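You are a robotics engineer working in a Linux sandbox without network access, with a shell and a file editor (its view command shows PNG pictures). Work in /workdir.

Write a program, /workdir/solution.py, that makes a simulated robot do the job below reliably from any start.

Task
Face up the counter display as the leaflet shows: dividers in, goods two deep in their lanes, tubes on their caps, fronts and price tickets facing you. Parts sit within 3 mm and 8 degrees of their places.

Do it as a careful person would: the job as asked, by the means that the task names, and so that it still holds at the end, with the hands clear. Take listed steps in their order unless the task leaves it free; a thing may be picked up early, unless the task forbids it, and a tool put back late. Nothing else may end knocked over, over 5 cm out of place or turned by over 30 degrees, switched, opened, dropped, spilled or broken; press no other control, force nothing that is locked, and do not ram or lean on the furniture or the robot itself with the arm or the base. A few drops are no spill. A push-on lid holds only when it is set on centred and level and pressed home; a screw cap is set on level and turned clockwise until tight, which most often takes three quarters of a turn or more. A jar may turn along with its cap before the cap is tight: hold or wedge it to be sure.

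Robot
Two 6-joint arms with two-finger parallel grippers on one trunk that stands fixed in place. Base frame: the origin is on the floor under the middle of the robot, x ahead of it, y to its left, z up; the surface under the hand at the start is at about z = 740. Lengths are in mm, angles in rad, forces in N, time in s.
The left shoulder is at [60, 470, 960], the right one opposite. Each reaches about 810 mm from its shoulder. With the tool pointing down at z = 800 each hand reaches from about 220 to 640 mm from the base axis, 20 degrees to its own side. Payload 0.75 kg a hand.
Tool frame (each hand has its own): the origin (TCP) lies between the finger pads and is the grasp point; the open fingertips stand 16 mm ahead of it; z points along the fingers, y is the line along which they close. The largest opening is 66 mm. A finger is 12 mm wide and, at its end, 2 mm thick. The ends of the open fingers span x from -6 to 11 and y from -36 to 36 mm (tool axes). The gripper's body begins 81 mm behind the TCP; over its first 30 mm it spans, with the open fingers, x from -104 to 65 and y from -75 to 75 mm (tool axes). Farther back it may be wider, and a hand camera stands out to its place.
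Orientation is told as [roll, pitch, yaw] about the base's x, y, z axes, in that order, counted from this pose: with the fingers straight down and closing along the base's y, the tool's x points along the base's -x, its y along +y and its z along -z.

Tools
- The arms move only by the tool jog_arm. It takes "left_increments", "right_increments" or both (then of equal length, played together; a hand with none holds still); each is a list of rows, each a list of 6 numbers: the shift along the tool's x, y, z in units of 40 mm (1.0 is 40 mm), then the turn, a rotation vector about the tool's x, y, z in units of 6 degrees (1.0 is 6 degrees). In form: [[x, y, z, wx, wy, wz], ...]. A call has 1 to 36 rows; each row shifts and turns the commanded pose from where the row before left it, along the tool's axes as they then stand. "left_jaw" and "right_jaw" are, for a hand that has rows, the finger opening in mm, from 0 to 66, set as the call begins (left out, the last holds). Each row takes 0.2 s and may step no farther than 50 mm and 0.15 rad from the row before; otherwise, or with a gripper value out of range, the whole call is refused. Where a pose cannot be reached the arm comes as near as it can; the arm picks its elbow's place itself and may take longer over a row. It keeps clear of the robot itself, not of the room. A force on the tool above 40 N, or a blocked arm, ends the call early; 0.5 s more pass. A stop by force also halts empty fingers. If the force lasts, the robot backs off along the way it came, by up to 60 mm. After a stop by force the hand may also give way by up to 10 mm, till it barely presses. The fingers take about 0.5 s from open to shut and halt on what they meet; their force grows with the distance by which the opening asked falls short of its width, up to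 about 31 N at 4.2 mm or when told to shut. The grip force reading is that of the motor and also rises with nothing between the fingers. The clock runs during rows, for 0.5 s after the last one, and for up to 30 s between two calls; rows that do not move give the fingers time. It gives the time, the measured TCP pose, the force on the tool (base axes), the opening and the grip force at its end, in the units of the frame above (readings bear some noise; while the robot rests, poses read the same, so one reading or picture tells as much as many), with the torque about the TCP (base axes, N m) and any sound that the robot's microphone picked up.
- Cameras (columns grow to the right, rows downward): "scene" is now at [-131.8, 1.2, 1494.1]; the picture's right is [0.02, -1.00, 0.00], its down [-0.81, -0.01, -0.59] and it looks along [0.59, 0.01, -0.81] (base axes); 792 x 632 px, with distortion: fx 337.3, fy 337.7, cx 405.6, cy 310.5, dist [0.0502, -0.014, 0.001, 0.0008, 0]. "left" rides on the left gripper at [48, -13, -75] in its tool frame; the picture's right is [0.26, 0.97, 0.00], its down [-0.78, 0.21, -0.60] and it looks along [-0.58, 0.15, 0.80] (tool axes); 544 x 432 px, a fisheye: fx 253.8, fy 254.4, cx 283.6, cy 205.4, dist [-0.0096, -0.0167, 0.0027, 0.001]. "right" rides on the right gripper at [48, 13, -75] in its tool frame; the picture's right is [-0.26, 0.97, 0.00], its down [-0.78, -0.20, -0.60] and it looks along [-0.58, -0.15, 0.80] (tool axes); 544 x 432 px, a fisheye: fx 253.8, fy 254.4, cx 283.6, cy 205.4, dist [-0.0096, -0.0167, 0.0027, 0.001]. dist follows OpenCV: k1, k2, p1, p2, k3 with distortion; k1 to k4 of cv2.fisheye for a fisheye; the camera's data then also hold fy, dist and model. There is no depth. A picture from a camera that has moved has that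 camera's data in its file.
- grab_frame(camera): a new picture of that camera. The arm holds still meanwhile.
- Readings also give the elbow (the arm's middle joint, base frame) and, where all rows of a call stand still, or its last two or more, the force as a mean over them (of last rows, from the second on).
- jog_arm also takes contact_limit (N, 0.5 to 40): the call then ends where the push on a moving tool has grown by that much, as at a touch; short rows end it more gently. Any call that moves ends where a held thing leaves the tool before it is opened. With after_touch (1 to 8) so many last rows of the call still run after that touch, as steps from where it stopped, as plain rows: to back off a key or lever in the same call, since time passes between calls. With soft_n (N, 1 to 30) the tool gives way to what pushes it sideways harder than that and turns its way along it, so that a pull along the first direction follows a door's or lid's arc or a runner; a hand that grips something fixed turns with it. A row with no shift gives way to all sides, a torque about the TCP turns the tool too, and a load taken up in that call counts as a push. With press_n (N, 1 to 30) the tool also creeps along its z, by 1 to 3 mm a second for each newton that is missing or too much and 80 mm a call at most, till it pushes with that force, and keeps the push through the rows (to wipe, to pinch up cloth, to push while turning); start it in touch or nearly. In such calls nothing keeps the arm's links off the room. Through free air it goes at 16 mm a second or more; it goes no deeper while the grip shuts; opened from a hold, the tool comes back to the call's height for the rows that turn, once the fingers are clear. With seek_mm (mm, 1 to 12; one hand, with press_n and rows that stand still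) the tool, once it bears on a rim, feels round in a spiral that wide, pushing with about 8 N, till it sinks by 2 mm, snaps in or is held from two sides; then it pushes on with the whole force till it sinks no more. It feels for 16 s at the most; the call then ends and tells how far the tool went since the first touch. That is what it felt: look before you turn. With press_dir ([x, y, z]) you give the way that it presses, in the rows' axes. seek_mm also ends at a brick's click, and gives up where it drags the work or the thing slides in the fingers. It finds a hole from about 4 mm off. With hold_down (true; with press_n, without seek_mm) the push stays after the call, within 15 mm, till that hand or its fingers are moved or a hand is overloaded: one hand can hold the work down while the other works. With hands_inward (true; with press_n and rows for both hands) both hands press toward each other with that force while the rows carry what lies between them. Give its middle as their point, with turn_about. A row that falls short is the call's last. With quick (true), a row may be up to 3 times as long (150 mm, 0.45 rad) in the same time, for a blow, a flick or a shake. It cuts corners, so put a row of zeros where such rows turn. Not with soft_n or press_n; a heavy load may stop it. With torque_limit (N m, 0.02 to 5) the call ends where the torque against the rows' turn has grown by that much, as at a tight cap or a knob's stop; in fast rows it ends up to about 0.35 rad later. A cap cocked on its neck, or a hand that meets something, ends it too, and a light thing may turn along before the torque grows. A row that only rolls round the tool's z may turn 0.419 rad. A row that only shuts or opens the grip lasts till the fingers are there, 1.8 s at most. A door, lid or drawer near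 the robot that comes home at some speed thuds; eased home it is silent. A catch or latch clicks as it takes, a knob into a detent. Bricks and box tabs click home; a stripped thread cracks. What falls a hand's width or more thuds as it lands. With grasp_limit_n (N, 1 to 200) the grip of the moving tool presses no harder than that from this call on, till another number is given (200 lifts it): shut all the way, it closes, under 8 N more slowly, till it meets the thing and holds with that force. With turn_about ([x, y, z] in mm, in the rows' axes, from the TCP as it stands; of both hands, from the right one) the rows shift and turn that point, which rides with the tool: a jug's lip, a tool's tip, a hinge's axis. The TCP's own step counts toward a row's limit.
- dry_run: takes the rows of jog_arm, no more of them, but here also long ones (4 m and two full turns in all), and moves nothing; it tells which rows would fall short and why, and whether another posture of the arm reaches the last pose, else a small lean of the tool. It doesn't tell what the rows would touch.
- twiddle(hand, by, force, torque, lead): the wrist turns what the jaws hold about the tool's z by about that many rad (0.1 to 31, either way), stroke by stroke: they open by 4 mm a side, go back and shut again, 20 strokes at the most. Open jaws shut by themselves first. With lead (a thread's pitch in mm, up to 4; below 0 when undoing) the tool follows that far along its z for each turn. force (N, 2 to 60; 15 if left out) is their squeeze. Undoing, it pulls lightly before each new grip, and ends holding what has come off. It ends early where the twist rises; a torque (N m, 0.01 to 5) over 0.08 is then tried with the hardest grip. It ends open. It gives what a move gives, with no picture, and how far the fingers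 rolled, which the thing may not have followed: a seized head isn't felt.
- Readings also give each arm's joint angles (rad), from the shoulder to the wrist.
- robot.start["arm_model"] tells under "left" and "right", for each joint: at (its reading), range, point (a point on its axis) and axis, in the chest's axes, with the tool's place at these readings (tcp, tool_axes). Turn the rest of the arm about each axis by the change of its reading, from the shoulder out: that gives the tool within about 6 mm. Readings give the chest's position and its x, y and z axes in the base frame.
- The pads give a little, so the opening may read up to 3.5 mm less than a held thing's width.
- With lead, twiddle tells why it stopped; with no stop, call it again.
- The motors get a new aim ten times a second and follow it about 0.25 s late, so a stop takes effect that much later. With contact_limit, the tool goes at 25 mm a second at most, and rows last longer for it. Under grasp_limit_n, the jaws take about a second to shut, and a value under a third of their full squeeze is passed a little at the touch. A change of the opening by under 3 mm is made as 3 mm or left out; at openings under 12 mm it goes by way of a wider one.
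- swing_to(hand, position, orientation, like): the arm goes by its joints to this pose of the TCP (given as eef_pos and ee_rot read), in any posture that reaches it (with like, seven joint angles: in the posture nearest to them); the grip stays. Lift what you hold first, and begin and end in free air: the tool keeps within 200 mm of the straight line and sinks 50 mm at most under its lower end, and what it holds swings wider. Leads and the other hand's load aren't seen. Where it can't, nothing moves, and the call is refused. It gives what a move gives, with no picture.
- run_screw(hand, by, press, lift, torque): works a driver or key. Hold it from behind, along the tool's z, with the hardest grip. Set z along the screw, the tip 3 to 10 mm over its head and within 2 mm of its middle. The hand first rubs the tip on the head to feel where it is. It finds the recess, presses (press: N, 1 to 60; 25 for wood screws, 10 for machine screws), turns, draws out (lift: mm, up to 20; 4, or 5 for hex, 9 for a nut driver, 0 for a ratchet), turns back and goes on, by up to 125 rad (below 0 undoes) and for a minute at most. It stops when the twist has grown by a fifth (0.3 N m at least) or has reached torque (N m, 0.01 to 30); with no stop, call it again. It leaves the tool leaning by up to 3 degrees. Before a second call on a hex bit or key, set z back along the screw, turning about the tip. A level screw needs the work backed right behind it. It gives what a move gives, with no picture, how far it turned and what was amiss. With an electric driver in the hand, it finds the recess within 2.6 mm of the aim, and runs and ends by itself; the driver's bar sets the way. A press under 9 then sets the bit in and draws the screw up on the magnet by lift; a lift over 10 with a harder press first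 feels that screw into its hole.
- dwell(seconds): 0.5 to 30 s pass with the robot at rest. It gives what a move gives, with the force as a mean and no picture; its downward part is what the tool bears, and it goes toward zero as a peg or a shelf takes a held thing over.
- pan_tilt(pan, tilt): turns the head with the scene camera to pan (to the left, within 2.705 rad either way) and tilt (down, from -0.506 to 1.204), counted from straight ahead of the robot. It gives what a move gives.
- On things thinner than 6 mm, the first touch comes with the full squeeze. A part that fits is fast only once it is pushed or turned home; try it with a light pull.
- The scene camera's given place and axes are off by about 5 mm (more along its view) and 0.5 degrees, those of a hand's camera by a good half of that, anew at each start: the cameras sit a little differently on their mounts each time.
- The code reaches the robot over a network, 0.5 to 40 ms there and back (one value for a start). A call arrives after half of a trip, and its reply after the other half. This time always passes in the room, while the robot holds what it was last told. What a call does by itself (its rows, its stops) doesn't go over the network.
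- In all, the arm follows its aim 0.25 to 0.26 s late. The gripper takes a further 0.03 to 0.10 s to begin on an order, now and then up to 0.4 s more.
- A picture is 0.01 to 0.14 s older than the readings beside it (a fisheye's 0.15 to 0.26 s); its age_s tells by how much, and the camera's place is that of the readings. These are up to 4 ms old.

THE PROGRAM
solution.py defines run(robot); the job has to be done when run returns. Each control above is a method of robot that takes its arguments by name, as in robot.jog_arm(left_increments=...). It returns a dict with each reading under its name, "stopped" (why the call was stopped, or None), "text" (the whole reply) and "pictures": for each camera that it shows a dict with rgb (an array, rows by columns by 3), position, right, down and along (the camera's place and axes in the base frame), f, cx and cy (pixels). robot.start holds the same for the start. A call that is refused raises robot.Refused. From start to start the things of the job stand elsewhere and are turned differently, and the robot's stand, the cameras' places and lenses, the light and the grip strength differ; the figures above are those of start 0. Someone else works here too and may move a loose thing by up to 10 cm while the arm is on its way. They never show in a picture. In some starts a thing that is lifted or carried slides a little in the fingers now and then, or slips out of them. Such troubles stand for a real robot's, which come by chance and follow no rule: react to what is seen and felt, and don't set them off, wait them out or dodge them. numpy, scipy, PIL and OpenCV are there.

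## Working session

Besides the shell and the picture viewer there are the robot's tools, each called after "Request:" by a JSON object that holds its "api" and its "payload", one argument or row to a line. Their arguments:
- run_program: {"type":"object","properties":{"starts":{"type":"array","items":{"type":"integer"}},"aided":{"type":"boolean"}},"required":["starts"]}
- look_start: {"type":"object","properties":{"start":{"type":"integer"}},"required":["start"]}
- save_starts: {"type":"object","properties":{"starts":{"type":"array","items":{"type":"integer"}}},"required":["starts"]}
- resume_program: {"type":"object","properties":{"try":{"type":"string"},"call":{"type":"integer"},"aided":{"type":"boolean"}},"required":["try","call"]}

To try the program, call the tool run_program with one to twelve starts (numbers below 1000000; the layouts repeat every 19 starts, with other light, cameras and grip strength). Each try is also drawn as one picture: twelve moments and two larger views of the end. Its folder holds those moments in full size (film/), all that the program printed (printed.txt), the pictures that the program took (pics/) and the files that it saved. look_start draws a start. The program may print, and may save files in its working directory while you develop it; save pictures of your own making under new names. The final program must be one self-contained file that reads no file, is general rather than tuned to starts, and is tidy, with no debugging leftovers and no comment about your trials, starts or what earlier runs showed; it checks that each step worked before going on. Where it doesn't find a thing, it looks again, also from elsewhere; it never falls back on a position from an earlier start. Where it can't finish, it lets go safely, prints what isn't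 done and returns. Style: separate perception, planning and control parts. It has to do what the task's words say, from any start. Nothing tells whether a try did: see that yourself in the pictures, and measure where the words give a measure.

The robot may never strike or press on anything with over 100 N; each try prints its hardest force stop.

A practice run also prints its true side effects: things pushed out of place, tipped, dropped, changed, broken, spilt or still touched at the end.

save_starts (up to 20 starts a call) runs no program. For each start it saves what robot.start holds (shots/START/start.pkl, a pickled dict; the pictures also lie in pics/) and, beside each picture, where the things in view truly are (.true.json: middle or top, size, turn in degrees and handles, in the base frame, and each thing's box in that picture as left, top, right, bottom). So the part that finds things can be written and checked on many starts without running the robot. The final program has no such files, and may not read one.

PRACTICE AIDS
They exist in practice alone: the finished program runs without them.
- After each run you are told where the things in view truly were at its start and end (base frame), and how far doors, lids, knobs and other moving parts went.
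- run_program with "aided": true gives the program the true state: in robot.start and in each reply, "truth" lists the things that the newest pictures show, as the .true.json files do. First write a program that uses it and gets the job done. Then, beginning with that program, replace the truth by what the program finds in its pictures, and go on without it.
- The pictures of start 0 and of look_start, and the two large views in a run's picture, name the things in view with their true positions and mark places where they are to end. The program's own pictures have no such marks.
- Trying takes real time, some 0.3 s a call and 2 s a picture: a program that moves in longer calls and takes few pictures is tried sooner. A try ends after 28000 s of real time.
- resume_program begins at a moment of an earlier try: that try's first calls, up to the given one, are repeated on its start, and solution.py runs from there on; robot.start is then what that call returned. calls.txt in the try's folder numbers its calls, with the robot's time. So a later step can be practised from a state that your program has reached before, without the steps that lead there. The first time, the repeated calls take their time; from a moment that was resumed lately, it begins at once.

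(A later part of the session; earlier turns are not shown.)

```bash
cd /workdir; cat dev/an33.py; python dev/an33.py 2>&1 | tail -40; grep -h "TROUBLE" runs/02[01247-9]*/spy.txt | sed -e 's/#[0-9]* //' -e 's/row [0-9]*/row/' -e 's/left\|right/X/g' | cut -c1-110 | sort | uniq -c | sort -rn
```

```text
import glob,re,collections,sys,numpy as np
S=collections.defaultdict(list)
for f in sorted(glob.glob('/workdir/runs/0[12]*/spy.txt')):
    run=f.split('/')[-2]
    if run[:3] in ('025','026') or run[:3]<'017': continue
    for b in open(f).read().split('HOP #')[1:]:
        m=re.match(r'(\d+) t=\d+ (\w+) (tube|serum box) .* ([lr]) h *(\d+) tilt +(\d+) az +(\d+)',b)
        if not m: continue
        h=int(m[5]); top={'white':170,'orange':190,'navy':200,'green':135}[m[2]]
        ty='box' if m[2]=='green' else 'crimp' if h>top else 'crimpside' if h>top-15 else 'body'
        hold=re.search(r'holds: gap ([\d.]+).*grip ([\d.]+)',b); slip='left the tool' in b
        if not hold and not slip: continue
        ih=re.findall(r'in hand (\S+) (\S+) (\S+)\|(\S+) (\S+) (\S+)',b); ih=np.array(ih[-1],float) if ih else np.full(6,np.nan)
        S[m[2],ty].append((run,int(m[1]),slip,bool(hold),float(hold[1]) if hold else np.nan,float(hold[2]) if hold else np.nan,ih,int(m[6])))
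for k,v in sorted(S.items()):
    z=np.array([np.hypot(e[6][0],e[6][2]) for e in v]); print(k,len(v),'slips',sum(e[2] for e in v),'gap %.1f'%np.nanmean([e[4] for e in v]),'slide q50 %.1f q90 %.1f max %.1f'%tuple(np.nanpercentile(z,[50,90,100])),[(e[0][:3]+e[0][9:],e[1],'late' if e[3] else 'lift',e[7]) for e in v if e[2]])
print([(e[0][:3]+e[0][9:],e[4],e[5],e[7]) for e in S['white','crimp']])
('green', 'box') 169 slips 2 gap 46.7 slide q50 1.2 q90 3.3 max 20.8 [('0205', 453, 'lift', 62), ('02234', 390, 'late', 0)]
('navy', 'body') 106 slips 2 gap 49.1 slide q50 1.5 q90 3.2 max 22.6 [('0180', 670, 'late', 56), ('02764', 400, 'late', 56)]
('navy', 'crimp') 53 slips 0 gap 6.6 slide q50 1.2 q90 2.6 max 5.3 []
('navy', 'crimpside') 40 slips 1 gap 7.0 slide q50 1.6 q90 4.2 max 6.1 [('0184', 731, 'lift', 62)]
('orange', 'body') 88 slips 1 gap 44.6 slide q50 1.3 q90 2.9 max 8.0 [('02453', 794, 'late', 68)]
('orange', 'crimp') 40 slips 0 gap 7.0 slide q50 1.5 q90 2.5 max 3.8 []
('orange', 'crimpside') 53 slips 1 gap 6.9 slide q50 1.6 q90 5.4 max 9.9 [('0175', 727, 'lift', 86)]
('white', 'body') 108 slips 0 gap 45.8 slide q50 1.4 q90 2.5 max 14.5 []
('white', 'crimp') 83 slips 4 gap 7.7 slide q50 1.1 q90 2.2 max 6.1 [('02764', 842, 'lift', 0), ('02764', 926, 'lift', 0), ('02769', 277, 'lift', 12), ('02769', 292, 'lift', 0)]
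('white', 'crimpside') 17 slips 1 gap 7.3 slide q50 1.7 q90 2.9 max 6.8 [('02769', 261, 'lift', 38)]
[('0170', 8.1, 31.2, 0), ('0172', 7.6, 21.8, 0), ('0172', 8.2, 22.2, 25), ('0172', 6.8, 22.1, 25), ('0172', 7.2, 22.1, 25), ('0175', 7.4, 33.1, 0), ('0175', 7.4, 32.7, 25), ('0180', 7.3, 30.9, 0), ('0180', 7.7, 31.1, 0), ('0182', 7.5, 21.9, 0), ('0182', 7.9, 22.0, 25), ('0182', 7.3, 22.0, 25), ('0182', 8.2, 22.0, 0), ('0182', 8.1, 22.4, 25), ('0182', 7.9, 22.5, 25), ('0183', 8.5, 32.8, 0), ('0185', 8.5, 32.2, 0), ('0185', 7.2, 32.8, 25), ('0201', 7.8, 20.8, 0), ('0201', 7.8, 21.0, 0), ('0203', 8.8, 33.0, 0), ('0204', 7.1, 33.3, 0), ('0205', 7.5, 33.1, 0), ('0205', 6.9, 33.3, 25), ('0206', 8.0, 33.2, 0), ('0206', 7.3, 33.2, 0), ('02127', 7.0, 24.8, 25), ('02128', 6.8, 22.2, 25), ('02128', 8.8, 22.3, 25), ('02129', 7.6, 32.7, 0), ('02231', 7.9, 32.8, 0), ('02231', 8.2, 32.8, 0), ('02231', 6.8, 33.1, 25), ('02232', 8.2, 31.2, 0), ('02233', 8.4, 33.3, 25), ('02234', 7.8, 26.2, 12), ('02234', 7.5, 25.8, 25), ('02236', 8.2, 33.0, 0), ('02236', 7.2, 33.1, 25), ('02237', 7.8, 32.3, 25), ('02238', 7.7, 30.8, 0), ('02245', 7.4, 28.9, 0), ('02453', 7.0, 32.7, 25), ('02453', 8.1, 33.0, 25), ('02454', 7.8, 29.8, 12), ('02454', 8.4, 30.1, 25), ('02454', 6.5, 29.7, 25), ('02454', 6.8, 30.1, 25), ('02455', 8.1, 27.4, 0), ('02455', 6.8, 26.8, 25), ('02456', 6.9, 25.9, 25), ('02456', 7.0, 26.1, 25), ('02456', 7.2, 26.0, 25), ('02456', 7.2, 26.1, 12), ('02458', 7.9, 33.1, 0), ('02458', 7.6, 33.1, 0), ('02459', 8.1, 23.6, 0), ('02459', 9.0, 23.7, 25), ('02459', 6.4, 24.0, 25), ('02460', 8.8, 22.4, 0), ('02762', 7.5, 27.9, 0), ('02762', 7.1, 27.5, 25), ('02763', 7.5, 33.2, 0), ('02763', 7.2, 33.6, 0), ('02764', nan, nan, 0), ('02764', 8.6, 30.2, 12), ('02764', nan, nan, 0), ('02764', 8.0, 30.0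, 12), ('02765', 8.0, 23.9, 25), ('02766', 7.5, 32.7, 25), ('02767', 7.6, 33.2, 0), ('02768', 7.0, 26.0, 25), ('02769', nan, nan, 12), ('02769', nan, nan, 0), ('02769', 7.6, 33.1, 12), ('02769', 8.1, 32.9, 0), ('02769', 7.3, 32.6, 25), ('02971', 8.2, 32.7, 25), ('02973', 7.5, 33.0, 12), ('02973', 8.9, 32.9, 25), ('02976', 8.6, 21.5, 0), ('02977', 7.5, 24.7, 0), ('02977', 7.5, 25.4, 0)]
      9   TROUBLE the X arm was stopped: stopped in row (X hand): the held thing X the tool; the commanded pose is now
      4   TROUBLE the X arm finds no free way
      3   TROUBLE the X arm did not get there
      2   TROUBLE the white tube has moved
      2   TROUBLE the X arm was stopped: stopped in row (X hand): the force on the tool passed its limit at 40 N (the 
      1   TROUBLE the orange tube has moved
      1   TROUBLE the navy tube has moved
      1   TROUBLE the X hand is held up by something
      1   TROUBLE the X arm was stopped: stopped in row (X hand): the arm was blocked; the commanded pose is now the m
      1   TROUBLE the X arm cannot follow a straight line there
```

```bash
cd /workdir; cat dev/an36.py; python dev/an36.py 2>&1 | tail -40 | cut -c1-220
```

```text
import glob,re,collections,sys,numpy as np
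n=0
for f in sorted(glob.glob('/workdir/runs/02[0-9]*/spy.txt')):
    run=f.split('/')[-2]
    if run[:3] in ('025','026'): continue
    for b in open(f).read().split('HOP #')[1:]:
        n+=1
        rows=re.findall(r'#(\d+) ([lr]) d [^\n]*?\[([^\]]*)\] err (\S+) (\S+) (\S+) yaw[^\n]* at \S+ \S+ (\S+) in hand',b)
        if rows and max(abs(float(r[5])) for r in rows)>6:
            h=b.split('\n')[0]; print(run,re.sub(r' +',' ',h)[:95],'NOW' if 'NO WATCHER' in b else '', 'TROUBLE' if 'TROUBLE' in b else '')
            print('     ',' '.join('%s%s:%.0f@%.0f(%s)'%(r[0],r[1],float(r[5]),float(r[6]),(re.findall(r'\*\D+(\d+)',r[2]) or ['-'])[0]) for r in rows[:8]))
print(n)
      46r:-1@107(80) 47l:0@108(71) 49r:1@39(-) 50l:1@39(33) 54r:0@34(-) 55l:-5@29(52) 58r:-4@33(-) 59l:-9@30(41)
022_start31 103 t=242 lane divider [ 350. -405.] -> groove 1 ( 168 80 180) r h 47 tilt 30 az 180 lift 30 tw  
      122r:-1@106(90) 123l:-0@106(64) 125r:-1@50(-) 126l:-0@50(65) 129r:6@33(-) 130l:2@30(57) 139r:7@38(-) 140l:-1@30(58)
022_start34 136 t=307 white tube [638. -1.] -> spot ( 239 -447 40) r h164 tilt 62 az 90 lift 112 tw -18 lea NOW 
      148r:8@52(-) 150r:8@13(-)
022_start36 40 t=126 lane divider [313. 255.] -> groove 1 ( 168 80 0) l h 47 tilt 0 az 180 lift 30 tw 0 lea  
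      55l:2@110(77) 56r:1@110(51) 58l:0@41(-) 59r:-9@32(56) 65l:-8@34(-) 66r:-8@33(41) 69l:-8@17(-) 70r:-8@17(-)
022_start36 140 t=335 lane divider [294. -21.] -> groove 3 ( 168 -80 0) l h 47 tilt 42 az 0 lift 30 tw 0 le  
      158l:-0@98(84) 159r:0@99(55) 161l:-0@43(-) 162r:-12@32(49) 165l:-11@35(-) 166r:-14@33(58) 169l:-14@18(-) 170r:-14@18(-)
024_start53 102 t=234 lane divider [409. 75.] -> groove 3 ( 168 -80 0) l h 47 tilt 20 az 180 lift 30 tw 0 l  
      116l:17@108(29) 117r:16@107(51) 119l:16@43(-) 120r:-1@27(53) 129l:-1@32(-) 130r:-2@31(53) 132l:-2@33(-) 133r:-2@33(42)
024_start53 421 t=916 green serum box [ 357. -297.] -> back of lane 4 ( 194 -120 0) r h116 tilt 50 az 90 li  
      436r:8@123(34) 437l:-1@114(91) 442r:-1@67(87) 443l:-1@67(80) 445r:-1@13(97) 446l:-1@12(75)
024_start58 526 t=1186 white tube [461. 297.] -> front of lane 3 ( 137 -40 0) l h 92 tilt 62 az 150 lift 30  
      542l:17@112(-) 543r:1@96(78) 545l:1@44(-) 546r:2@45(65) 551l:1@32(-) 552r:1@32(64) 556l:2@33(-) 557r:2@33(63)
027_start64 167 t=391 green serum box [ 552. -423.] -> back of lane 4 ( 194 -120 0) r h116 tilt 12 az 90 li NOW TROUBLE
      179r:25@136(30) 181r:24@53(30) 188r:8@136(44) 190r:7@41(43) 196r:0@34(69)
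027_start64 400 t=939 navy tube [ 549. -259.] -> back of lane 2 ( 194 40 0) r h 92 tilt 56 az 150 lift 30 t  TROUBLE
      415r:29@116(-) 416l:28@115(46) 418r:29@59(-) 419l:28@59(25)
027_start64 713 t=1684 navy tube [573. 149.] -> spot ( 69 272 -86) l h 92 tilt 68 az 0 lift 30 tw 0 lean 0   
      729l:23@47(-) 730r:22@46(55) 732l:22@22(-) 733r:22@22(52)
027_start64 742 t=1756 navy tube [427. -32.] -> front of lane 2 ( 137 40 0) r h201 tilt 25 az 90 lift 30 tw  
      759r:6@134(-) 760l:1@129(82) 762r:1@41(-) 763l:0@40(77) 765r:1@33(-) 766l:1@33(77)
027_start64 863 t=2057 white tube [314. -34.] -> front of lane 3 ( 137 -40 0) r h171 tilt 12 az 90 lift 30   
      879r:7@140(-) 880l:-1@132(68) 882r:-1@41(-) 883l:-1@41(71) 886r:-0@33(-) 887l:-0@33(75) 892r:-0@34(-) 893l:-1@34(81)
027_start65 96 t=220 lane divider [492. 215.] -> groove 1 ( 168 80 180) l h 47 tilt 30 az 180 lift 30 tw 0   
      113l:14@104(19) 114r:2@91(67) 118l:2@95(79) 119r:1@95(70) 121l:0@42(-) 122r:0@42(35) 127l:0@33(-) 128r:0@33(53)
027_start68 77 t=176 lane divider [356. 49.] -> groove 1 ( 168 80 0) l h 47 tilt 42 az 0 lift 30 tw 0 lean   
      97l:-0@97(80) 98r:0@98(66) 100l:-0@37(-) 101r:-9@28(48) 104l:-9@35(-) 105r:-9@35(31) 108l:-9@20(-) 109r:-9@19(58)
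027_start68 116 t=259 lane divider [ 411. -284.] -> spot ( -71 -231 -98) r h 47 tilt 15 az 0 lift 30 tw 0 l  TROUBLE
      137r:22@80(40) 138l:22@80(11) 140r:21@22(25) 141l:21@22(13)
027_start68 634 t=1401 green serum box [ 545. -179.] -> front of lane 4 ( 137 -120 0) r h116 tilt 25 az 0 l  
      647r:7@131(19) 648l:0@125(86) 650r:-0@43(87) 651l:-0@43(61) 656r:-0@32(90) 657l:-0@32(62) 662r:-1@32(91) 663l:-1@32(61)
027_start68 742 t=1643 white tube [630. 236.] -> spot ( -66 77 114) l h171 tilt 25 az 90 lift 30 tw 0 lean   
      760l:0@78(-) 761r:1@79(58) 763l:6@11(-) 764r:2@7(57)
029_start73 178 t=372 lane divider [ 277. -102.] -> groove 3 ( 168 -80 0) l h 47 tilt 42 az 0 lift 30 tw 0   
      195l:15@97(64) 196r:1@84(62) 201l:0@106(60) 202r:0@106(55) 204l:0@43(-) 205r:0@43(27) 211l:0@34(-) 212r:0@34(21)
029_start73 264 t=562 navy tube [550. 145.] -> back of lane 2 ( 194 40 0) l h 92 tilt 68 az 0 lift 30 tw 0   
      278l:21@103(-) 279r:-1@81(68) 281l:0@41(-) 282r:0@41(68) 286l:-0@34(-) 287r:-0@34(69)
895
```

```bash
cd /workdir; for x in "022_start34 390" "018_start0 670" "027_start64 400" "024_start53 794"; do set -- $x; awk -v p="^HOP #$2 " '$0~p{f=1;print;next} f&&/^HOP/{exit} f' runs/$1/spy.txt | grep -v "^  #[0-9]* s" | cut -c1-170 | head -16; done; cat runs/028_start70/printed.txt
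```

```text
HOP #390 t=866 green serum box    [ 356. -299.] -> spot             (  18 -413  118) r h116 tilt  0 az   0 lift 30 tw 0 lean 0 cost 11.7
  #395 r d 0.6/0.1 [D79 *gsb67] err 0.5 -0.7 0.2 yaw -0.4 tilt 0/0.0 at -5.6 -397.8 -0.3 1.2s
  #397 r d 0.4/0.0 [D81 *gsb61] err 0.4 -0.7 0.2 yaw -0.5 tilt 0/0.1 at -5.7 -397.8 -0.3 2.8s
  holds: gap 48.6 (width 50.0) grip 26.1
  watcher far 351 az -28 elev 29 across 0.50
  #405 r d 0.2/0.1 [*gsb85] err -0.4 -2.6 -1.5 yaw -0.3 tilt 0/0.2 at 16.7 -414.5 81.0 in hand -1.2 -0.3 2.8|0.0 0.1 -0.1 0.2s
  #406 l d 1.1/0.2 [D79 *gsb91] err 1.2 -2.0 0.0 yaw -0.2 tilt 0/0.5 at 18.7 -413.8 82.5 in hand -1.3 -0.2 2.3|-0.0 0.1 -0.1 0.9s
STOPPED 407 jog_arm stopped in row 6 (right hand): the held thing left the tool; the commanded pose is now the measured one
  TROUBLE #409 the right arm was stopped: stopped in row 6 (right hand): the held thing left the tool; the commanded pose is now the measured one
Trying anew, for the right arm was stopped: stopped in row 6 (right hand): the held thing left the tool; the commanded pose is now the measured one.
  #417 r d 1.6/0.4 [D88]  2.1s
HOP #670 t=1285 navy tube          [392. 434.] -> front of lane 2  ( 137   40    0) l h 92 tilt 56 az 150 lift 30 tw 0 lean 0 cost 9.9
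  #676 l d 0.5/0.2 [*nt84] err -0.6 0.8 -0.1 yaw 0.7 tilt 0/0.0 at -23.8 483.7 -0.1 0.3s
  #678 l d 0.4/0.1 [*nt76] err -0.7 0.9 -0.1 yaw 0.7 tilt 0/0.0 at -23.9 483.8 -0.1 0.3s
  holds: gap 48.6 (width 49.9) grip 31.3
STOPPED 684 jog_arm stopped in row 6 (left hand): the held thing left the tool; the commanded pose is now the measured one
  #687 l d 0.1/0.0 [] err 15.8 -40.2 61.0 yaw -60.3 tilt 15/1.4 at -30.8 525.7 63.1 in hand 0.7 0.0 -0.5|-0.1 -0.1 0.1 0.0s
  #689 l d 0.1/0.0 [] err 22.3 -67.8 38.5 yaw -57.4 tilt 55/0.4 at -23.0 484.0 13.5 in hand 0.7 0.0 -0.5|-0.1 -0.1 0.1 0.0s
  touch: pressure -0.9 -> 5.5 in 1, height 2.7 off 0.4 -0.7
  #694 l d 0.2/0.0 [D95] err -16.5 -80.6 80.9 yaw 32.0 tilt 96/0.0 at -23.4 483.0 -0.1 [nt LOST] 1.0s
  #696 l d 0.1/0.0 [D93] err -16.5 -80.6 80.9 yaw 32.0 tilt 96/0.0 at -23.4 483.0 -0.1 0.0s
  TROUBLE #696 the left arm was stopped: stopped in row 6 (left hand): the held thing left the tool; the commanded pose is now the measured one
Trying anew, for the left arm was stopped: stopped in row 6 (left hand): the held thing left the tool; the commanded pose is now the measured one.
  #700 l d 0.2/0.1 []  0.5s
  #702 l d 0.0/0.0 []  0.6s
  #704 l d 0.3/0.1 [D92]  0.5s
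  #706 l d 1.7/0.3 [D87]  1.1s
HOP #400 t=939 navy tube          [ 549. -259.] -> back of lane 2   ( 194   40    0) r h 92 tilt 56 az 150 lift 30 tw 0 lean 0 cost 5.4
  #405 r d 0.2/0.0 [D92 *nt84] err -0.5 0.1 -0.0 yaw -0.9 tilt 0/0.2 at 191.9 42.1 30.0 1.3s
  #407 r d 0.2/0.0 [D81 *nt72] err -0.7 0.0 -0.0 yaw -0.9 tilt 0/0.2 at 191.7 42.1 30.0 1.3s
  holds: gap 48.8 (width 49.9) grip 29.9
  watcher far 408 az -101 elev 37 across 0.76
  #415 r d 0.4/0.1 [D89] err -0.3 -1.6 29.3 yaw -5.1 tilt 0/0.5 at 157.4 62.1 116.3 in hand -0.1 0.0 -0.1|0.0 -0.1 -0.2 0.7s
  #416 l d 0.8/0.2 [D85 *nt46] err -0.2 -1.6 28.3 yaw -5.1 tilt 0/0.7 at 158.1 61.9 115.3 in hand -0.8 -0.1 0.5|0.1 0.3 -0.1 1.3s
  #418 r d 0.5/0.1 [D88] err -0.0 -1.7 28.6 yaw -6.6 tilt 1/1.9 at 200.3 36.8 58.6 in hand -0.8 -0.1 0.5|0.1 0.3 -0.1 1.0s
  #419 l d 0.1/0.1 [D82 *nt25] err 0.0 -1.7 28.5 yaw -6.6 tilt 1/1.9 at 200.3 36.8 58.6 in hand -0.8 -0.1 0.5|0.1 0.3 -0.1 1.5s
STOPPED 420 jog_arm stopped in row 9 (right hand): the held thing left the tool; the commanded pose is now the measured one
  TROUBLE #424 the right arm was stopped: stopped in row 9 (right hand): the held thing left the tool; the commanded pose is now the measured one
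Trying anew, for the right arm was stopped: stopped in row 9 (right hand): the held thing left the tool; the commanded pose is now the measured one.
  #427 r d 0.5/0.1 [D88]  [nt TURN 32] [nt JUMP 9] 4.1s
  #429 r d 0.2/0.1 [D83 gsb42]  1.3s
HOP #794 t=1756 orange tube        [ 643. -163.] -> spot             (  32 -266   44) r h 92 tilt 68 az  90 lift 30 tw 0 lean 0 cost 9.7
  #800 r d 1.1/0.2 [D81 *ot46] err 1.0 -0.7 -0.1 yaw -0.4 tilt 0/0.0 at 281.5 -266.9 -0.1 3.6s
  #802 r d 0.5/0.0 [D82 *ot61 gsb31] err 0.8 -2.1 -0.1 yaw -2.8 tilt 0/0.0 at 281.3 -268.3 -0.1 8.0s
  holds: gap 35.9 (width 35.3) grip 32.3
STOPPED 809 jog_arm stopped in row 9 (right hand): the held thing left the tool; the commanded pose is now the measured one
  TROUBLE #811 the right arm was stopped: stopped in row 9 (right hand): the held thing left the tool; the commanded pose is now the measured one
Trying anew, for the right arm was stopped: stopped in row 9 (right hand): the held thing left the tool; the commanded pose is now the measured one.
  #814 r d 0.5/0.2 [D61 ot43]  [ot TURN 76] [ot JUMP 87] 5.0s
  #816 r d 0.5/0.1 [D70]  [ot LOST] 5.7s
  #820 r d 2.5/0.3 [D85 wt37]  4.1s
  #822 r d 1.7/0.1 [D82 wt45]  4.4s
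  #824 r d 0.7/0.1 [D81 wt43]  2.9s
  #826 r d 0.3/0.1 [D85]  2.6s
  #830 l d 0.5/0.1 [D87]  2.1s
  #833 r d 0.2/0.1 [D81]  3.0s
  #836 l d 0.3/0.1 [D84]  3.8s
Trying anew, for the left arm was stopped: stopped in row 14 (left hand): the held thing left the tool; the commanded pose is now the measured one.
Trying anew, for the white tube has moved.
The display is faced up.
```

```bash
cd /workdir; ls; wc -l src/*.py; cat dev/ed.py; cat dev/bx.sh; grep -n "TOLERANCES" -n src/*.py
```

```text
dev
old
pics
runs
shots
solution.py
src
start0
v
   275 src/a_geometry.py
   141 src/b_models.py
   331 src/b_things.py
   278 src/c_vision.py
   114 src/c_watch.py
   258 src/d_belief.py
   211 src/d_finder.py
   101 src/e_paths.py
   371 src/f_plans.py
   210 src/g_arm.py
   137 src/h_rig.py
   253 src/i_carry.py
   119 src/j_job.py
  2799 total
def sub(f,a,b):
    f='/workdir/'+(f if '.' in f else 'src/'+f+'.py'); s=open(f).read(); assert s.count(a)==1,(f,a,s.count(a)); open(f,'w').write(s.replace(a,b))
#!/bin/bash
cd /workdir; cat src/*.py dev/rec.py "${@/#/dev/}" > solution.py
src/j_job.py:9:TOLERANCES = (1.6, 1.75, 1.9, 2.2, 2.7)
src/j_job.py:51:        tolerance = TOLERANCES[-1 if lenient else min(attempts, len(TOLERANCES) - 1)]
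src/j_job.py:52:        if thing not in self.astray and attempts <= len(TOLERANCES) and not self.scene.sits_well(thing, tolerance):
```

```bash
cd /workdir; cat src/d_finder.py
```

```text
# ======================================================================
# Perception: finding things
# ======================================================================

CLEAR_LEAD, PRINT_LEAD = 3000.0, 400.0
CLOSE_RANGE, LOOKS_AROUND = 480.0, 4
SLIDING = np.array([1, 0, 1, 0, 1, 0])
BARE_TABLE = Body(Shape([block((200, 1000), (-1000, 1000), (700, TABLE_Z), TABLE_COLOUR)]), pose())


def spot_grid(xs, ys, step):
    return corners(np.arange(xs[0], xs[1] + 1, step), np.arange(ys[0], ys[1] + 1, step), (0,))


def facing_share(view, thing):
    """How squarely a camera looks at a thing's front or back: 1 from straight ahead, 0 from edge-on."""
    return abs(unit(transform(inverse(thing.pose), view.pose[:3, 3]) - thing.shape.centre)[0])


def print_lead(thing):
    """By how much their prints speak for the way round that goods are believed to be."""
    return thing.facing[0] - thing.facing[1:].max() if thing.kind in GOODS else np.inf


def is_sure(thing):
    """Whether a thing has been seen from close by, and no other way of turning it fits the pictures nearly as well."""
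    if thing.missing or not thing.confirmed or print_lead(thing) < PRINT_LEAD:
        return False
    if thing.votes is None:
        return True
    count = len(thing.votes)
    rivals = np.abs(wrap(np.arange(count) - np.argmax(thing.votes), count)) > 2
    return thing.votes.max() - thing.votes[rivals].max() > CLEAR_LEAD


def is_doubtful(thing):
    """Whether looks from all sides have not borne out a find, so that the thing may well be elsewhere."""
    return thing.is_loose and not thing.confirmed and thing.looks >= LOOKS_AROUND


def bears_out(search, kind, at, rival=0.0):
    """Whether a thing found by its colours has room at that pose, and its edges show there, clearly better than a rival's."""
    body = Thing(kind.shape, at, kind=kind)

    def place(x):
        body.local = nudged(at, x)
    fit = align([(search.view, [body], search.bodies + [body])], place, (4 * freedom(body) * [1, 1, 1, 1, 1, 2]) ** 2)
    return fit.support[body] >= max(FAIRLY_SEEN, rival + 0.15) and kind.cloud.clearance(body.pose[None], search.bodies, 5)[0] > -5


class Finder:
    """Finds the display and the things in pictures, and notices when a thing is no longer where it was."""

    def __init__(self, scene):
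        self.scene = scene

    def find_display(self, sense, view):
        """Look for the display, and the leaflet behind it, in a picture of the whole table."""
        scene = self.scene
        balance(view, [Body(TABLE, standing(380, 0, TABLE_Z))])
        spots = spot_grid((260, 520), (-460, 460), 20) + TABLE_Z * UP
        found = Search(view).against([BARE_TABLE]).locate(DISPLAY, spots, pose(turn_z(np.linspace(-0.3, 0.3, 7))), 20)
        scene.settle(scene.display, found.pose, 15)
        if found.quality < 2 or scene.observe(sense, view).get(scene.display, 0) < 0.6:
            return False
        spots = transform(scene.display.pose, spot_grid((340, 560), (-260, 260), 20))
        found = Search(view).against(scene.present()).locate(LEAFLET, spots, pose(turn_z(np.linspace(-0.45, 0.45, 15))), 20)
        leaflet = Body(LEAFLET, found.pose)

        def place(x):
            leaflet.local = nudged(found.pose, x)
        align([(view, [leaflet], scene.present() + [leaflet])], place, np.diag((12 * RESTING * [1, 1, 1, 1, 1, 0.3]) ** 2))
        leaflet.hand_over(scene.display)
        scene.backdrop.append(leaflet)
        return True

    def look(self, sense, view, others=(), suspect=None, only=False, thorough=False):
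        """Learn from a picture. Loose things that fit it badly are checked on; if thorough, all that are not sure.

        The suspect may have shifted more than usual; with only, no other thing is checked on.
        """
        scene, search = self.scene, Search(view)
        seen = scene.observe(sense, view, others)
        before = [(thing.local, thing.missing) for thing in scene.things]
        for thing in [suspect] if only else sorted(scene.things, key=lambda thing: thing.missing):
            around, support = scene.present(but=[thing]) + [sense.body, *others], seen.get(thing)
            if thing is suspect and seen.get(thing, 1) < PLAINLY_SEEN:
                support = self.refit(view, thing, around, support)
            if thing.is_loose and (seen.get(thing, 1) < WELL_SEEN and support < WELL_SEEN or thorough and not is_sure(thing)):
                self.check(search.against(around), thing, support)
            elif thing is suspect and thing in seen and thing.place is thing.carrier is None and support < BARELY_SEEN:
                thing.missing, thing.looks = True, 0
            if thing.missing and (thorough or thing in seen) or thorough and is_doubtful(thing):
                self.seek(search.against(around), thing)
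        if any(thing.local is not local or thing.missing != missing for thing, (local, missing) in zip(scene.things, before)):
            seen = scene.observe(sense, view, others)
        for thing in scene.things:
            if view.fisheye and seen.get(thing, 0) >= FAIRLY_SEEN and np.linalg.norm(thing.centre - view.pose[:3, 3]) < CLOSE_RANGE:
                thing.confirmed |= seen[thing] >= WELL_SEEN
                thing.was_seen |= thing.confirmed
                if thing.carrier is None and print_lead(thing) < 6 * PRINT_LEAD:
                    self.face(view, thing, scene.present() + [sense.body, *others])
        return seen

    def refit(self, view, thing, around, support):
        """Fit a thing anew, up to a centimetre off or slid farther down in the fingers, and give its support.

        It is believed there if that clearly betters the support that it has. A ticket seen edge-on would fit in many ways.
        """
        if thing.kind in TICKETS and facing_share(view, thing) < 0.5:
            return support
        origin, modes, bodies, fits = thing.local, freedom(thing), around + [thing], {}

        def fit_from(start, handicap):
            def place(x):
                thing.local = nudged(start, x)
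            fit = align([(view, [thing], bodies)], place, 4 * modes @ modes.T)
            fits[fit.support[thing] * min(fit.count[thing] / 25, 1) - handicap] = thing.local

        def fit_around(middle, ways):
            thing.local = middle
            for step in list(likely_steps(view, expected_edges(view, thing, bodies), 12 * modes * ways)):
                fit_from(nudged(middle, step), 0.12)

        fit_from(origin, 0)
        if thing.carrier is None:
            fit_around(origin, 1)
        elif not self.scene.is_near_grooves(thing):
            fit_around(origin, SLIDING)
            if max(support, *fits) < 0.6 and thing.kind not in TICKETS:
                fit_around(shifted(origin, -20 * thing.carrier.pose[2, :3]), SLIDING)
        best, thing.local = max(fits), origin
        if best < max(support + 0.06, FAIRLY_SEEN):
            return support
        self.scene.settle(thing, fits[best], 2)
        return best

    @staticmethod
    def face(view, thing, bodies):
        """Weigh by its prints which way round a thing is, and believe it to be the likeliest way."""
        if facing_share(view, thing) < 0.3:
            return
        ways = thing.local @ thing.kind.twins[:len(thing.facing)]
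        for index, way in enumerate(ways):
            thing.local = way
            thing.facing[index] += print_evidence(view, thing, bodies)
        best = np.argmax(thing.facing) if print_lead(thing) < -PRINT_LEAD / 2 else 0
        thing.local, thing.facing = ways[best], thing.facing[np.arange(len(ways)) ^ best]

    def adopt(self, thing, at, votes, spread=5.0):
        """Believe a thing to be where a search has found it, which a closer look has yet to confirm."""
        thing.missing, thing.confirmed, thing.place, thing.looks = False, False, None, 0
        self.scene.settle(thing, at, spread)
        thing.votes, thing.facing = votes, np.zeros(len(thing.stance))

    def check(self, search, thing, support):
        """Weigh how a loose thing is turned and whether it was moved. support: how well its edges fit, if any show."""
        gain, shown, whole = search.score(thing.shape, thing.pose, 2500)
        if shown < 0.45 * whole or search.view.fisheye and np.linalg.norm(thing.centre - search.view.pose[:3, 3]) > 1.3 * CLOSE_RANGE:
            return
        span, looks = 24 if support is None or support < WELL_SEEN else 4, thing.looks
        found = search.locate(thing.shape, thing.spot + spot_grid((-span, span), (-span, span), 8), thing.stance, 8)
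        moved = np.linalg.norm(transform(found.pose, thing.shape.centre) - thing.centre) > 10 or thing.turn_from(found.pose) > 0.4
        if (span > 4 and (moved or not thing.confirmed) and found.gains.max() > max(gain + CLEAR_LEAD, 0.5 * shown)
                and bears_out(search, thing.kind, found.pose, thing.confirmed * (support or 0))):
            self.adopt(thing, found.pose, found.gains.max(0))
        elif gain < 0.5 * shown and (not thing.confirmed if support is None else support < BARELY_SEEN):
            thing.missing, looks = True, 0
        elif thing.votes is not None:
            thing.votes = thing.votes + found.gains.max(0)
            yaw = np.argmax(thing.votes)
            best = found.poses[np.argmax(found.gains[:, yaw]), yaw]
            if thing.turn_from(best) > 0.4:
                self.adopt(thing, best, thing.votes)
        thing.looks = looks

    def seek(self, search, thing):
        """Look for a missing or doubtful thing: a ticket in the rack, anything else all over the table.

        What has been seen and lost may have fallen over.
        """
        scene, shape, finds = self.scene, thing.shape, []
        if thing.kind in TICKETS:
            yaws = np.repeat([0, np.pi], len(RACK_Y))
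            poses = scene.display.pose @ standing(0, np.tile(RACK_Y, 2), RACK_Z, yaws)
            gains, shown, whole = search.score(shape, poses, 2500)
            best = np.argmax(gains - CLEAR_LEAD * (yaws > 0))
            if gains[best] > 1.5 * shown[best] and shown[best] > 0.35 * whole[best]:
                self.adopt(thing, poses[best], None, 1)
            return
        spots = spot_grid((TABLE_X[0] + 12, 420), (TABLE_Y[0] + 12, TABLE_Y[1] - 12), 10)
        spots = transform(scene.display.pose, spots[DISPLAY.hull.distance(spots + 10 * UP) > 6])
        if not thing.missing:
            spots = spots[np.linalg.norm(spots - thing.spot, axis=1) > 60]
        for ways in thing.kind.stances[:None if thing.was_seen else 1]:
            middle = transform(ways[0, 0], shape.centre)
            at, shown = search.lookup(spots[:, None] + np.c_[[0.3, 1.0, 1.4, 1.7]] * middle)
            likely = spots[(search.surprise[at] * shown).max(1) > 3]
            for _ in range(3):
                found = search.locate(shape, likely, ways, 10) if len(likely) else None
                if found is None or found.quality < 1.5:
                    break
                if found.share > (0.35 if thing.missing else 0.55) and bears_out(search, thing.kind, found.pose):
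                    finds.append(found)
                    break
                likely = likely[np.linalg.norm((likely - transform(found.pose, shape.centre))[:, :2], axis=1) > 40]
        if finds:
            found = max(finds, key=lambda find: find.gains.max())
            self.adopt(thing, found.pose, found.gains.max(0))
```

```bash
cd /workdir; cat src/d_belief.py
```

```text
# ======================================================================
# Perception: what is where
# ======================================================================

RESTING = np.array([1, 1, 0.02, 0.0003, 0.0003, 0.015])
SLOTTED = np.array([0.2, 0.5, 0.6, 0.015, 0.025, 0.004])
FREE = np.array([1, 1, 1, 0.015, 0.015, 0.015])
PINCHED = np.array([1, 0.25, 1, 0.004, 0.02, 0.004])
BARELY_SEEN, FAIRLY_SEEN, WELL_SEEN, PLAINLY_SEEN = 0.28, 0.38, 0.5, 0.7
MOST_ASKEW = 6 * DEG
PICTURE_NOISE = np.array([0.12, 0.12, 0.12, 0.001, 0.001, 0.001])


def freedom(thing):
    """The ways in which a thing may have moved a little: on its foot or side, in a slot, or between the fingers."""
    if thing.carrier is None:
        rocks = thing.has_fallen or thing.place and thing.place.depth
        return np.diag(SLOTTED if thing.kind in TICKETS else FREE if rocks else RESTING)
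    lever = np.cross(np.eye(3), thing.local[:3, 3]).T
    return np.block([[np.eye(3), lever], [np.zeros((3, 3)), np.eye(3)]]) * PINCHED


class Belief:
    """A Kalman filter over all that is uncertain. Each owner keeps its own mean and is nudged from here."""

    def __init__(self):
        self.rows, self.covariance = {}, np.zeros((0, 0))

    def reset(self, owner, spread):
        if owner not in self.rows:
            self.rows[owner] = len(self.covariance) + np.arange(len(spread))
            self.covariance = np.pad(self.covariance, (0, len(spread)))
        self.loosen(owner, spread, np.zeros(len(spread)))

    def loosen(self, owner, spread, keep=None):
        """Add doubt, given as standard deviations or as a matrix whose columns are ways to move."""
        rows = self.rows[owner]
        if keep is not None:
            self.covariance[rows] *= keep[:, None]
            self.covariance[:, rows] *= keep
        modes = np.diag(spread) if spread.ndim == 1 else spread
        self.covariance[np.ix_(rows, rows)] += modes @ modes.T

    def project(self, slopes):
        """The map from the state to the owners' pose errors, and their covariance as one picture sees them."""
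        projection = np.zeros((6 * len(slopes), len(self.covariance)))
        for index, (owner, slope) in enumerate(slopes.items()):
            projection[6 * index:6 * index + 6, self.rows[owner]] = slope
        return projection, projection @ self.covariance @ projection.T + np.diag(np.tile(PICTURE_NOISE ** 2, len(slopes)))

    def absorb(self, projection, before, fit):
        gain = np.linalg.solve(before, projection @ self.covariance).T
        self.covariance -= gain @ (before - fit.covariance) @ gain.T
        self.covariance = (self.covariance + self.covariance.T) / 2
        step = gain @ fit.x
        for owner, rows in self.rows.items():
            owner.nudge(step[rows])


class HandSense:
    """Where a hand and its camera truly are: the motors' readings plus errors learned from pictures.

    The errors are the joints' zeros, their bending under load, a shift and turn of the tool, a shift and
    tilt of the shoulder, and a passing part that is forgotten as the arm moves.
    """
    DOUBT = np.r_[0.012, 0.012, 0.018, 0.04, 0.03, 0.05, 0.001, 0.005, 0.006, 0.006, [1.0] * 3, [0.004] * 3,
                  [2.5] * 3, [0.002] * 2, 0.0015, 0.0015, 0.002, 0.003, 0.003, 0.003]
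    range, learns = 430.0, True

    def __init__(self, hand, belief):
        self.name, self.model, self.belief = hand, Kinematics(hand), belief
        self.errors, self.payload = np.zeros(len(self.DOUBT)), 0.0
        self.motors = self.last_seen = np.zeros(6)
        self.body = Body(hand_shape(WIDE_OPEN), pose())
        self.mount = pose()
        belief.reset(self, self.DOUBT)

    def effects(self, q):
        """How each error shows in the joint angles."""
        tool, slope, none = self.model.tool(q), self.model.jacobian(q), np.zeros((3, 3))
        tilts = np.vstack([np.cross(np.eye(3)[:2], tool[:3, 3] - self.model.shoulder).T, np.eye(3)[:, :2]])
        twists = np.c_[np.block([[tool[:3, :3], none], [none, tool[:3, :3]]]), np.eye(6)[:, :3], tilts]
        weighted = slope.T * [1, 1, 1, 4e4, 4e4, 4e4]
        return np.c_[np.eye(6), np.diag(self.model.torques(q, self.payload))[:, 1:5],
                     np.linalg.solve(weighted @ slope + 30 * np.eye(6), weighted @ twists), np.eye(6)]

    def motors_for(self, q):
        """The readings at which the arm truly has a posture."""
        return q - self.effects(q) @ self.errors

    def update(self):
        self.q = self.motors
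        for _ in range(2):
            self.q = self.motors + self.q - self.motors_for(self.q)
        self.body.local = self.model.tool(self.q)

    def nudge(self, step):
        self.errors += step
        self.update()

    def age(self):
        """Forget the passing errors as far as the arm has moved since its last picture."""
        keep = np.ones(len(self.DOUBT))
        keep[-6:] = 0.97 * np.exp(-np.linalg.norm(self.motors - self.last_seen) / 0.6)
        self.belief.loosen(self, self.DOUBT * np.sqrt(1.00002 - keep ** 2), keep)
        self.last_seen = self.motors
        self.nudge(self.errors * (keep - 1))

    def slope(self):
        return self.model.jacobian(self.q) @ self.effects(self.q)

    def bodies(self, q=None):
        """The arm and its fingers as they are, or as they would be in a posture."""
        if q is None:
            return [self.model.body(self.q), self.body]
        return [self.model.body(q), Body(self.body.shape, self.model.tool(q))]

    def find_mount(self, picture, reading):
        """Place the camera on the hand by the open fingers in its picture."""
        view, fingers = View(picture), Body(hand_shape(WIDE_OPEN), pose())
        view.gain = np.full(3, 190 / np.percentile(view.rgb, 85))
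        told = inverse(reading) @ view.pose

        def place(x):
            view.pose = nudged(told, x)
        align([(view, [fingers], [fingers])], place, np.diag(np.repeat([2.0, 0.003], 3) ** 2), 0, (2, 1.5, 1, 0.5, 0.2, 0))
        self.mount = view.pose


class HeadSense:
    """Where the scene camera truly is. Once it no longer learns, its pictures only tell whether things are still there."""
    name, mount, range, learns = "scene", pose(), np.inf, True

    def __init__(self, view, belief):
        self.body = Body(Shape([block((-1, 1), (-1, 1), (-9, -8), BLACK, False)]), view.pose)
        self.nudge = self.body.nudge
        belief.reset(self, np.repeat([5.0, 0.009], 3))

    def age(self):
        pass

    @staticmethod
    def slope():
        return np.eye(6)


class Scene:
    """The display, the things and the rest of the table as the pictures have shown them."""

    def __init__(self):
        self.belief = Belief()
        self.hands = [HandSense(hand, self.belief) for hand in SIDES]
        self.display = Body(DISPLAY, standing(380, 0, TABLE_Z))
        self.table = Body(TABLE, pose(), self.display)
        self.backdrop = [Body(CARTONS, pose(), self.display)]
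        self.things = [Thing(kind.shape, pose(), kind=kind, missing=True) for kind in STOCK]

    def bodies(self, but=()):
        """All that has to be kept clear of."""
        return [body for body in [self.display, self.table] + self.backdrop + self.things if body not in but]

    def present(self, but=()):
        """All that pictures should show."""
        return self.bodies([*but] + [thing for thing in self.things if thing.missing]) + [ROBOT_BASE]

    def where(self, place):
        return self.display.pose @ place.local

    def offset(self, thing):
        """The pose of a placed thing, counted from its place."""
        return inverse(self.where(thing.place)) @ thing.pose

    def sits_well(self, thing, tolerance=3.0):
        """Whether a placed thing is within so many mm of its place and square to it. A groove or slot holds it in line."""
        off = self.offset(thing)
        if max(abs(wrap(yaw_of(off), thing.kind.period)), tilt_of(off)) > MOST_ASKEW:
            return False
        return off[2, 3] < 2.5 if thing.place.depth else np.linalg.norm(off[:2, 3]) < tolerance

    def settle(self, body, at, spread):
        """Believe a body to be at a pose, within so many mm, whatever was believed before."""
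        body.local = at
        self.belief.reset(body, spread * (freedom(body) if isinstance(body, Thing) else RESTING * [1, 1, 1, 1, 1, 0.15]))

    def take(self, thing, sense, grasp, twist):
        """Believe a thing to be in a hand: shifted to the fingers' middle and, unless it is round, lying flat on them."""
        thing.hand_over(sense.body)
        local = thing.local @ standing(0, 0, 0, twist)
        pinch = transform(local, grasp.pose[:3, 3])
        swivel = np.zeros(3) if thing.kind.round else np.cross(local[:3, :3] @ grasp.pose[:3, 1], (0, 1, 0))
        thing.local = nudged(local, np.r_[0, -pinch[1], 0, swivel], pinch)
        thing.place, thing.votes, thing.looks, sense.payload = None, None, 0, thing.kind.mass
        self.belief.reset(thing, 1.5 * freedom(thing))

    def leave(self, thing, sense, at, place):
        """Believe a thing to have left a hand and to rest at a pose."""
        thing.carrier, thing.place, sense.payload = None, place, 0.0
        self.settle(thing, at, 2)

    def fit(self, sense, view, tracked, bodies, search):
        """Align a picture with the models; the scene itself stays as it is."""
        senses = [sense] + [hand for hand in self.hands if hand is not sense and any(b.carrier is hand.body for b in tracked)]
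        movers = [each.body for each in senses] + tracked
        origins = [body.local for body in movers]
        projection, covariance = self.belief.project({each: each.slope() for each in senses} | {body: np.eye(6) for body in tracked})

        def place(x):
            for body, origin, step in zip(movers, origins, x.reshape(-1, 6)):
                body.local = nudged(origin, step)
            view.pose = sense.body.pose @ sense.mount
        fit = align([(view, tracked, bodies)], place, covariance, search, (1, 0.6, 0.3, 0.15, 0, 0) if search else (2.2, 1, 0.4, 0, 0))
        place(0 * fit.x)
        return projection, covariance, fit

    def is_near_grooves(self, thing):
        """Whether a thing is a divider in or low over the deck, where its edges and the grooves' look alike."""
        foot = transform(inverse(self.display.pose), thing.pose[:3, 3])
        return thing.kind is DIVIDER and foot[2] > 10 and DISPLAY.hull.distance(foot) < 30

    def can_track(self, body, sense, view):
        """A held tube is too near its hand's camera, and a divider near the grooves must not be seen edge-on."""
        if body is not self.display and self.is_near_grooves(body):
            return abs(transform(inverse(body.pose), view.pose[:3, 3])[1]) > 60
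        return body.carrier is not sense.body or not body.kind.round

    def observe(self, sense, view, others=()):
        """Learn from a picture. Gives for each body that should show clearly how well it does."""
        sense.age()
        view.pose = sense.body.pose @ sense.mount
        bodies = self.present() + [sense.body, *others]
        balance(view, bodies)
        near = [b for b in [self.display] + [thing for thing in self.things if sense.learns or thing.is_loose]
                if b in bodies and np.linalg.norm(b.centre - view.pose[:3, 3]) < sense.range + b.shape.radius]
        tracked = [b for b in near if self.can_track(b, sense, view) and len(expected_edges(view, b, bodies).points) >= 10]
        for body in tracked:
            if body is not self.display:
                self.belief.loosen(body, 0.15 * freedom(body))
        seen = {}
        while tracked:
            tries = [self.fit(sense, view, tracked, bodies, 0)]
            if overall(tries[0][2]) < 0.6:
                tries.append(self.fit(sense, view, tracked, bodies, 40))
            projection, covariance, fit = max(tries, key=lambda result: overall(result[2]))
            seen.update({b: fit.support[b] for b in tracked if fit.count[b] >= 20})
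            if not sense.learns:
                break
            if min(fit.support.values()) >= FAIRLY_SEEN:
                self.belief.absorb(projection, covariance, fit)
                break
            tracked = [b for b in tracked if fit.support[b] >= FAIRLY_SEEN]
        view.pose = sense.body.pose @ sense.mount
        return seen


def overall(fit):
    return sum(fit.support[b] * n for b, n in fit.count.items()) / max(sum(fit.count.values()), 1)
```

```bash
cd /workdir; cat src/j_job.py
```

```text
# ======================================================================
# The job
# ======================================================================

STEPS = sorted({place.step for place in PLACES})
MOST_HOPS = 70
TOLERANCES = (1.6, 1.75, 1.9, 2.2, 2.7)


class Job:
    """The leaflet's steps, one after another.

    astray lists the things that have to be set into their places anew, and attempts each place as often as it was
    filled. drifts tells, by place, arm and width of the grip, how far goods ended from where they were aimed.
    """

    def __init__(self, robot):
        self.rig = Rig(robot)
        self.scene, self.planner = self.rig.scene, self.rig.planner
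        self.astray, self.attempts, self.drifts, self.hops = [], [], defaultdict(list), 0

    def empty_places(self, step):
        return [place for place in PLACES if place.step <= step and all(thing.place is not place for thing in self.scene.things)]

    def open_jobs(self, step):
        """Pairs of a thing and a place, for the earliest step with empty places."""
        empty = self.empty_places(step)
        return [(thing, place) for place in empty if place.step == empty[0].step for thing in self.scene.things
                if thing.kind is place.kind and thing.place is None and not (thing.missing or thing.has_fallen)]

    def next_hop(self, step):
        for thing in self.scene.things:
            hop = thing.has_fallen and self.planner.stand_up(thing)
            if hop:
                return hop
        while self.astray:
            thing = self.astray[0]
            hop = thing.place and self.planner.next_hop([(thing, thing.place)])
            if not hop or hop.thing is thing:
                self.astray.pop(0)
            if hop:
                return hop
        jobs = self.open_jobs(step)
        return self.planner.next_hop(jobs) if jobs else None

    def judge(self, thing, lenient=False):
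        """Mark a placed thing that sits badly: less strictly the more often its place has been filled, and at last not at all."""
        attempts = self.attempts.count(thing.place)
        tolerance = TOLERANCES[-1 if lenient else min(attempts, len(TOLERANCES) - 1)]
        if thing not in self.astray and attempts <= len(TOLERANCES) and not self.scene.sits_well(thing, tolerance):
            self.astray.append(thing)

    def carry_out(self, hop):
        """Make a hop, allowing for how goods drifted when set there like that before, and judge how the thing sits."""
        thing, drifts = hop.thing, self.drifts[hop.place, hop.source.arm, round(hop.grasp.width)]
        drift = sum(drifts, np.zeros(3)) / (len(drifts) + 0.7)
        self.hops += 1
        try:
            Carry(self.rig, hop, drift).run()
        except Trouble as trouble:
            print(f"Trying anew, for {trouble}.")
        if thing.has_fallen:
            self.planner.shunned.append(hop.target)
        if thing.place:
            self.judge(thing)
            self.attempts.append(thing.place)
            if thing.kind in GOODS and thing.place is hop.place:
                drifts.append(np.clip(self.scene.offset(thing)[:3, 3] + drift, -3, 3) * [1, 1, 0])

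    def fill(self, step):
        """Carry things until the places of a step are filled, or no way is found."""
        while self.hops < MOST_HOPS:
            self.rig.find_all()
            hop = self.next_hop(step)
            if hop is None:
                break
            self.carry_out(hop)

    def check(self, step):
        """Look at the display from two sides; tells whether all that belongs there by now sits well."""
        placed = [thing for thing in self.scene.things if thing.place]
        middle = transform(self.scene.display.pose, (140, 0, 60))
        looks = [self.rig.inspect(middle, 300, azimuth) for azimuth in (-0.7, 0.7)]
        for thing in placed:
            if max((seen[thing] for seen in looks if thing in seen), default=1) < BARELY_SEEN and thing.place.step == step:
                thing.place, thing.confirmed, thing.looks = None, False, 0
            if thing.place:
                self.judge(thing, lenient=thing.place.step < step)
        return not self.astray and not self.empty_places(step)

    def work(self):
        self.rig.survey()
        for step in STEPS:
            for _ in range(3):
                self.fill(step)
                if self.check(step):
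                    break
                for thing in self.scene.things:
                    thing.looks = 0
            if self.empty_places(step):
                return

    def report(self):
        faults = [f"{place.name} has no {place.kind.name}" for place in self.empty_places(STEPS[-1])]
        faults += [f"the {thing.kind.name} in {thing.place.name} is out of line"
                   for thing in self.scene.things if thing.place and not self.scene.sits_well(thing)]
        print("Not done: " + "; ".join(faults) + "." if faults else "The display is faced up.")


def run(robot):
    job = Job(robot)
    for part in (job.work, job.rig.park):
        try:
            part()
        except Trouble as trouble:
            print(f"Giving up, for {trouble}.")
    job.report()
```

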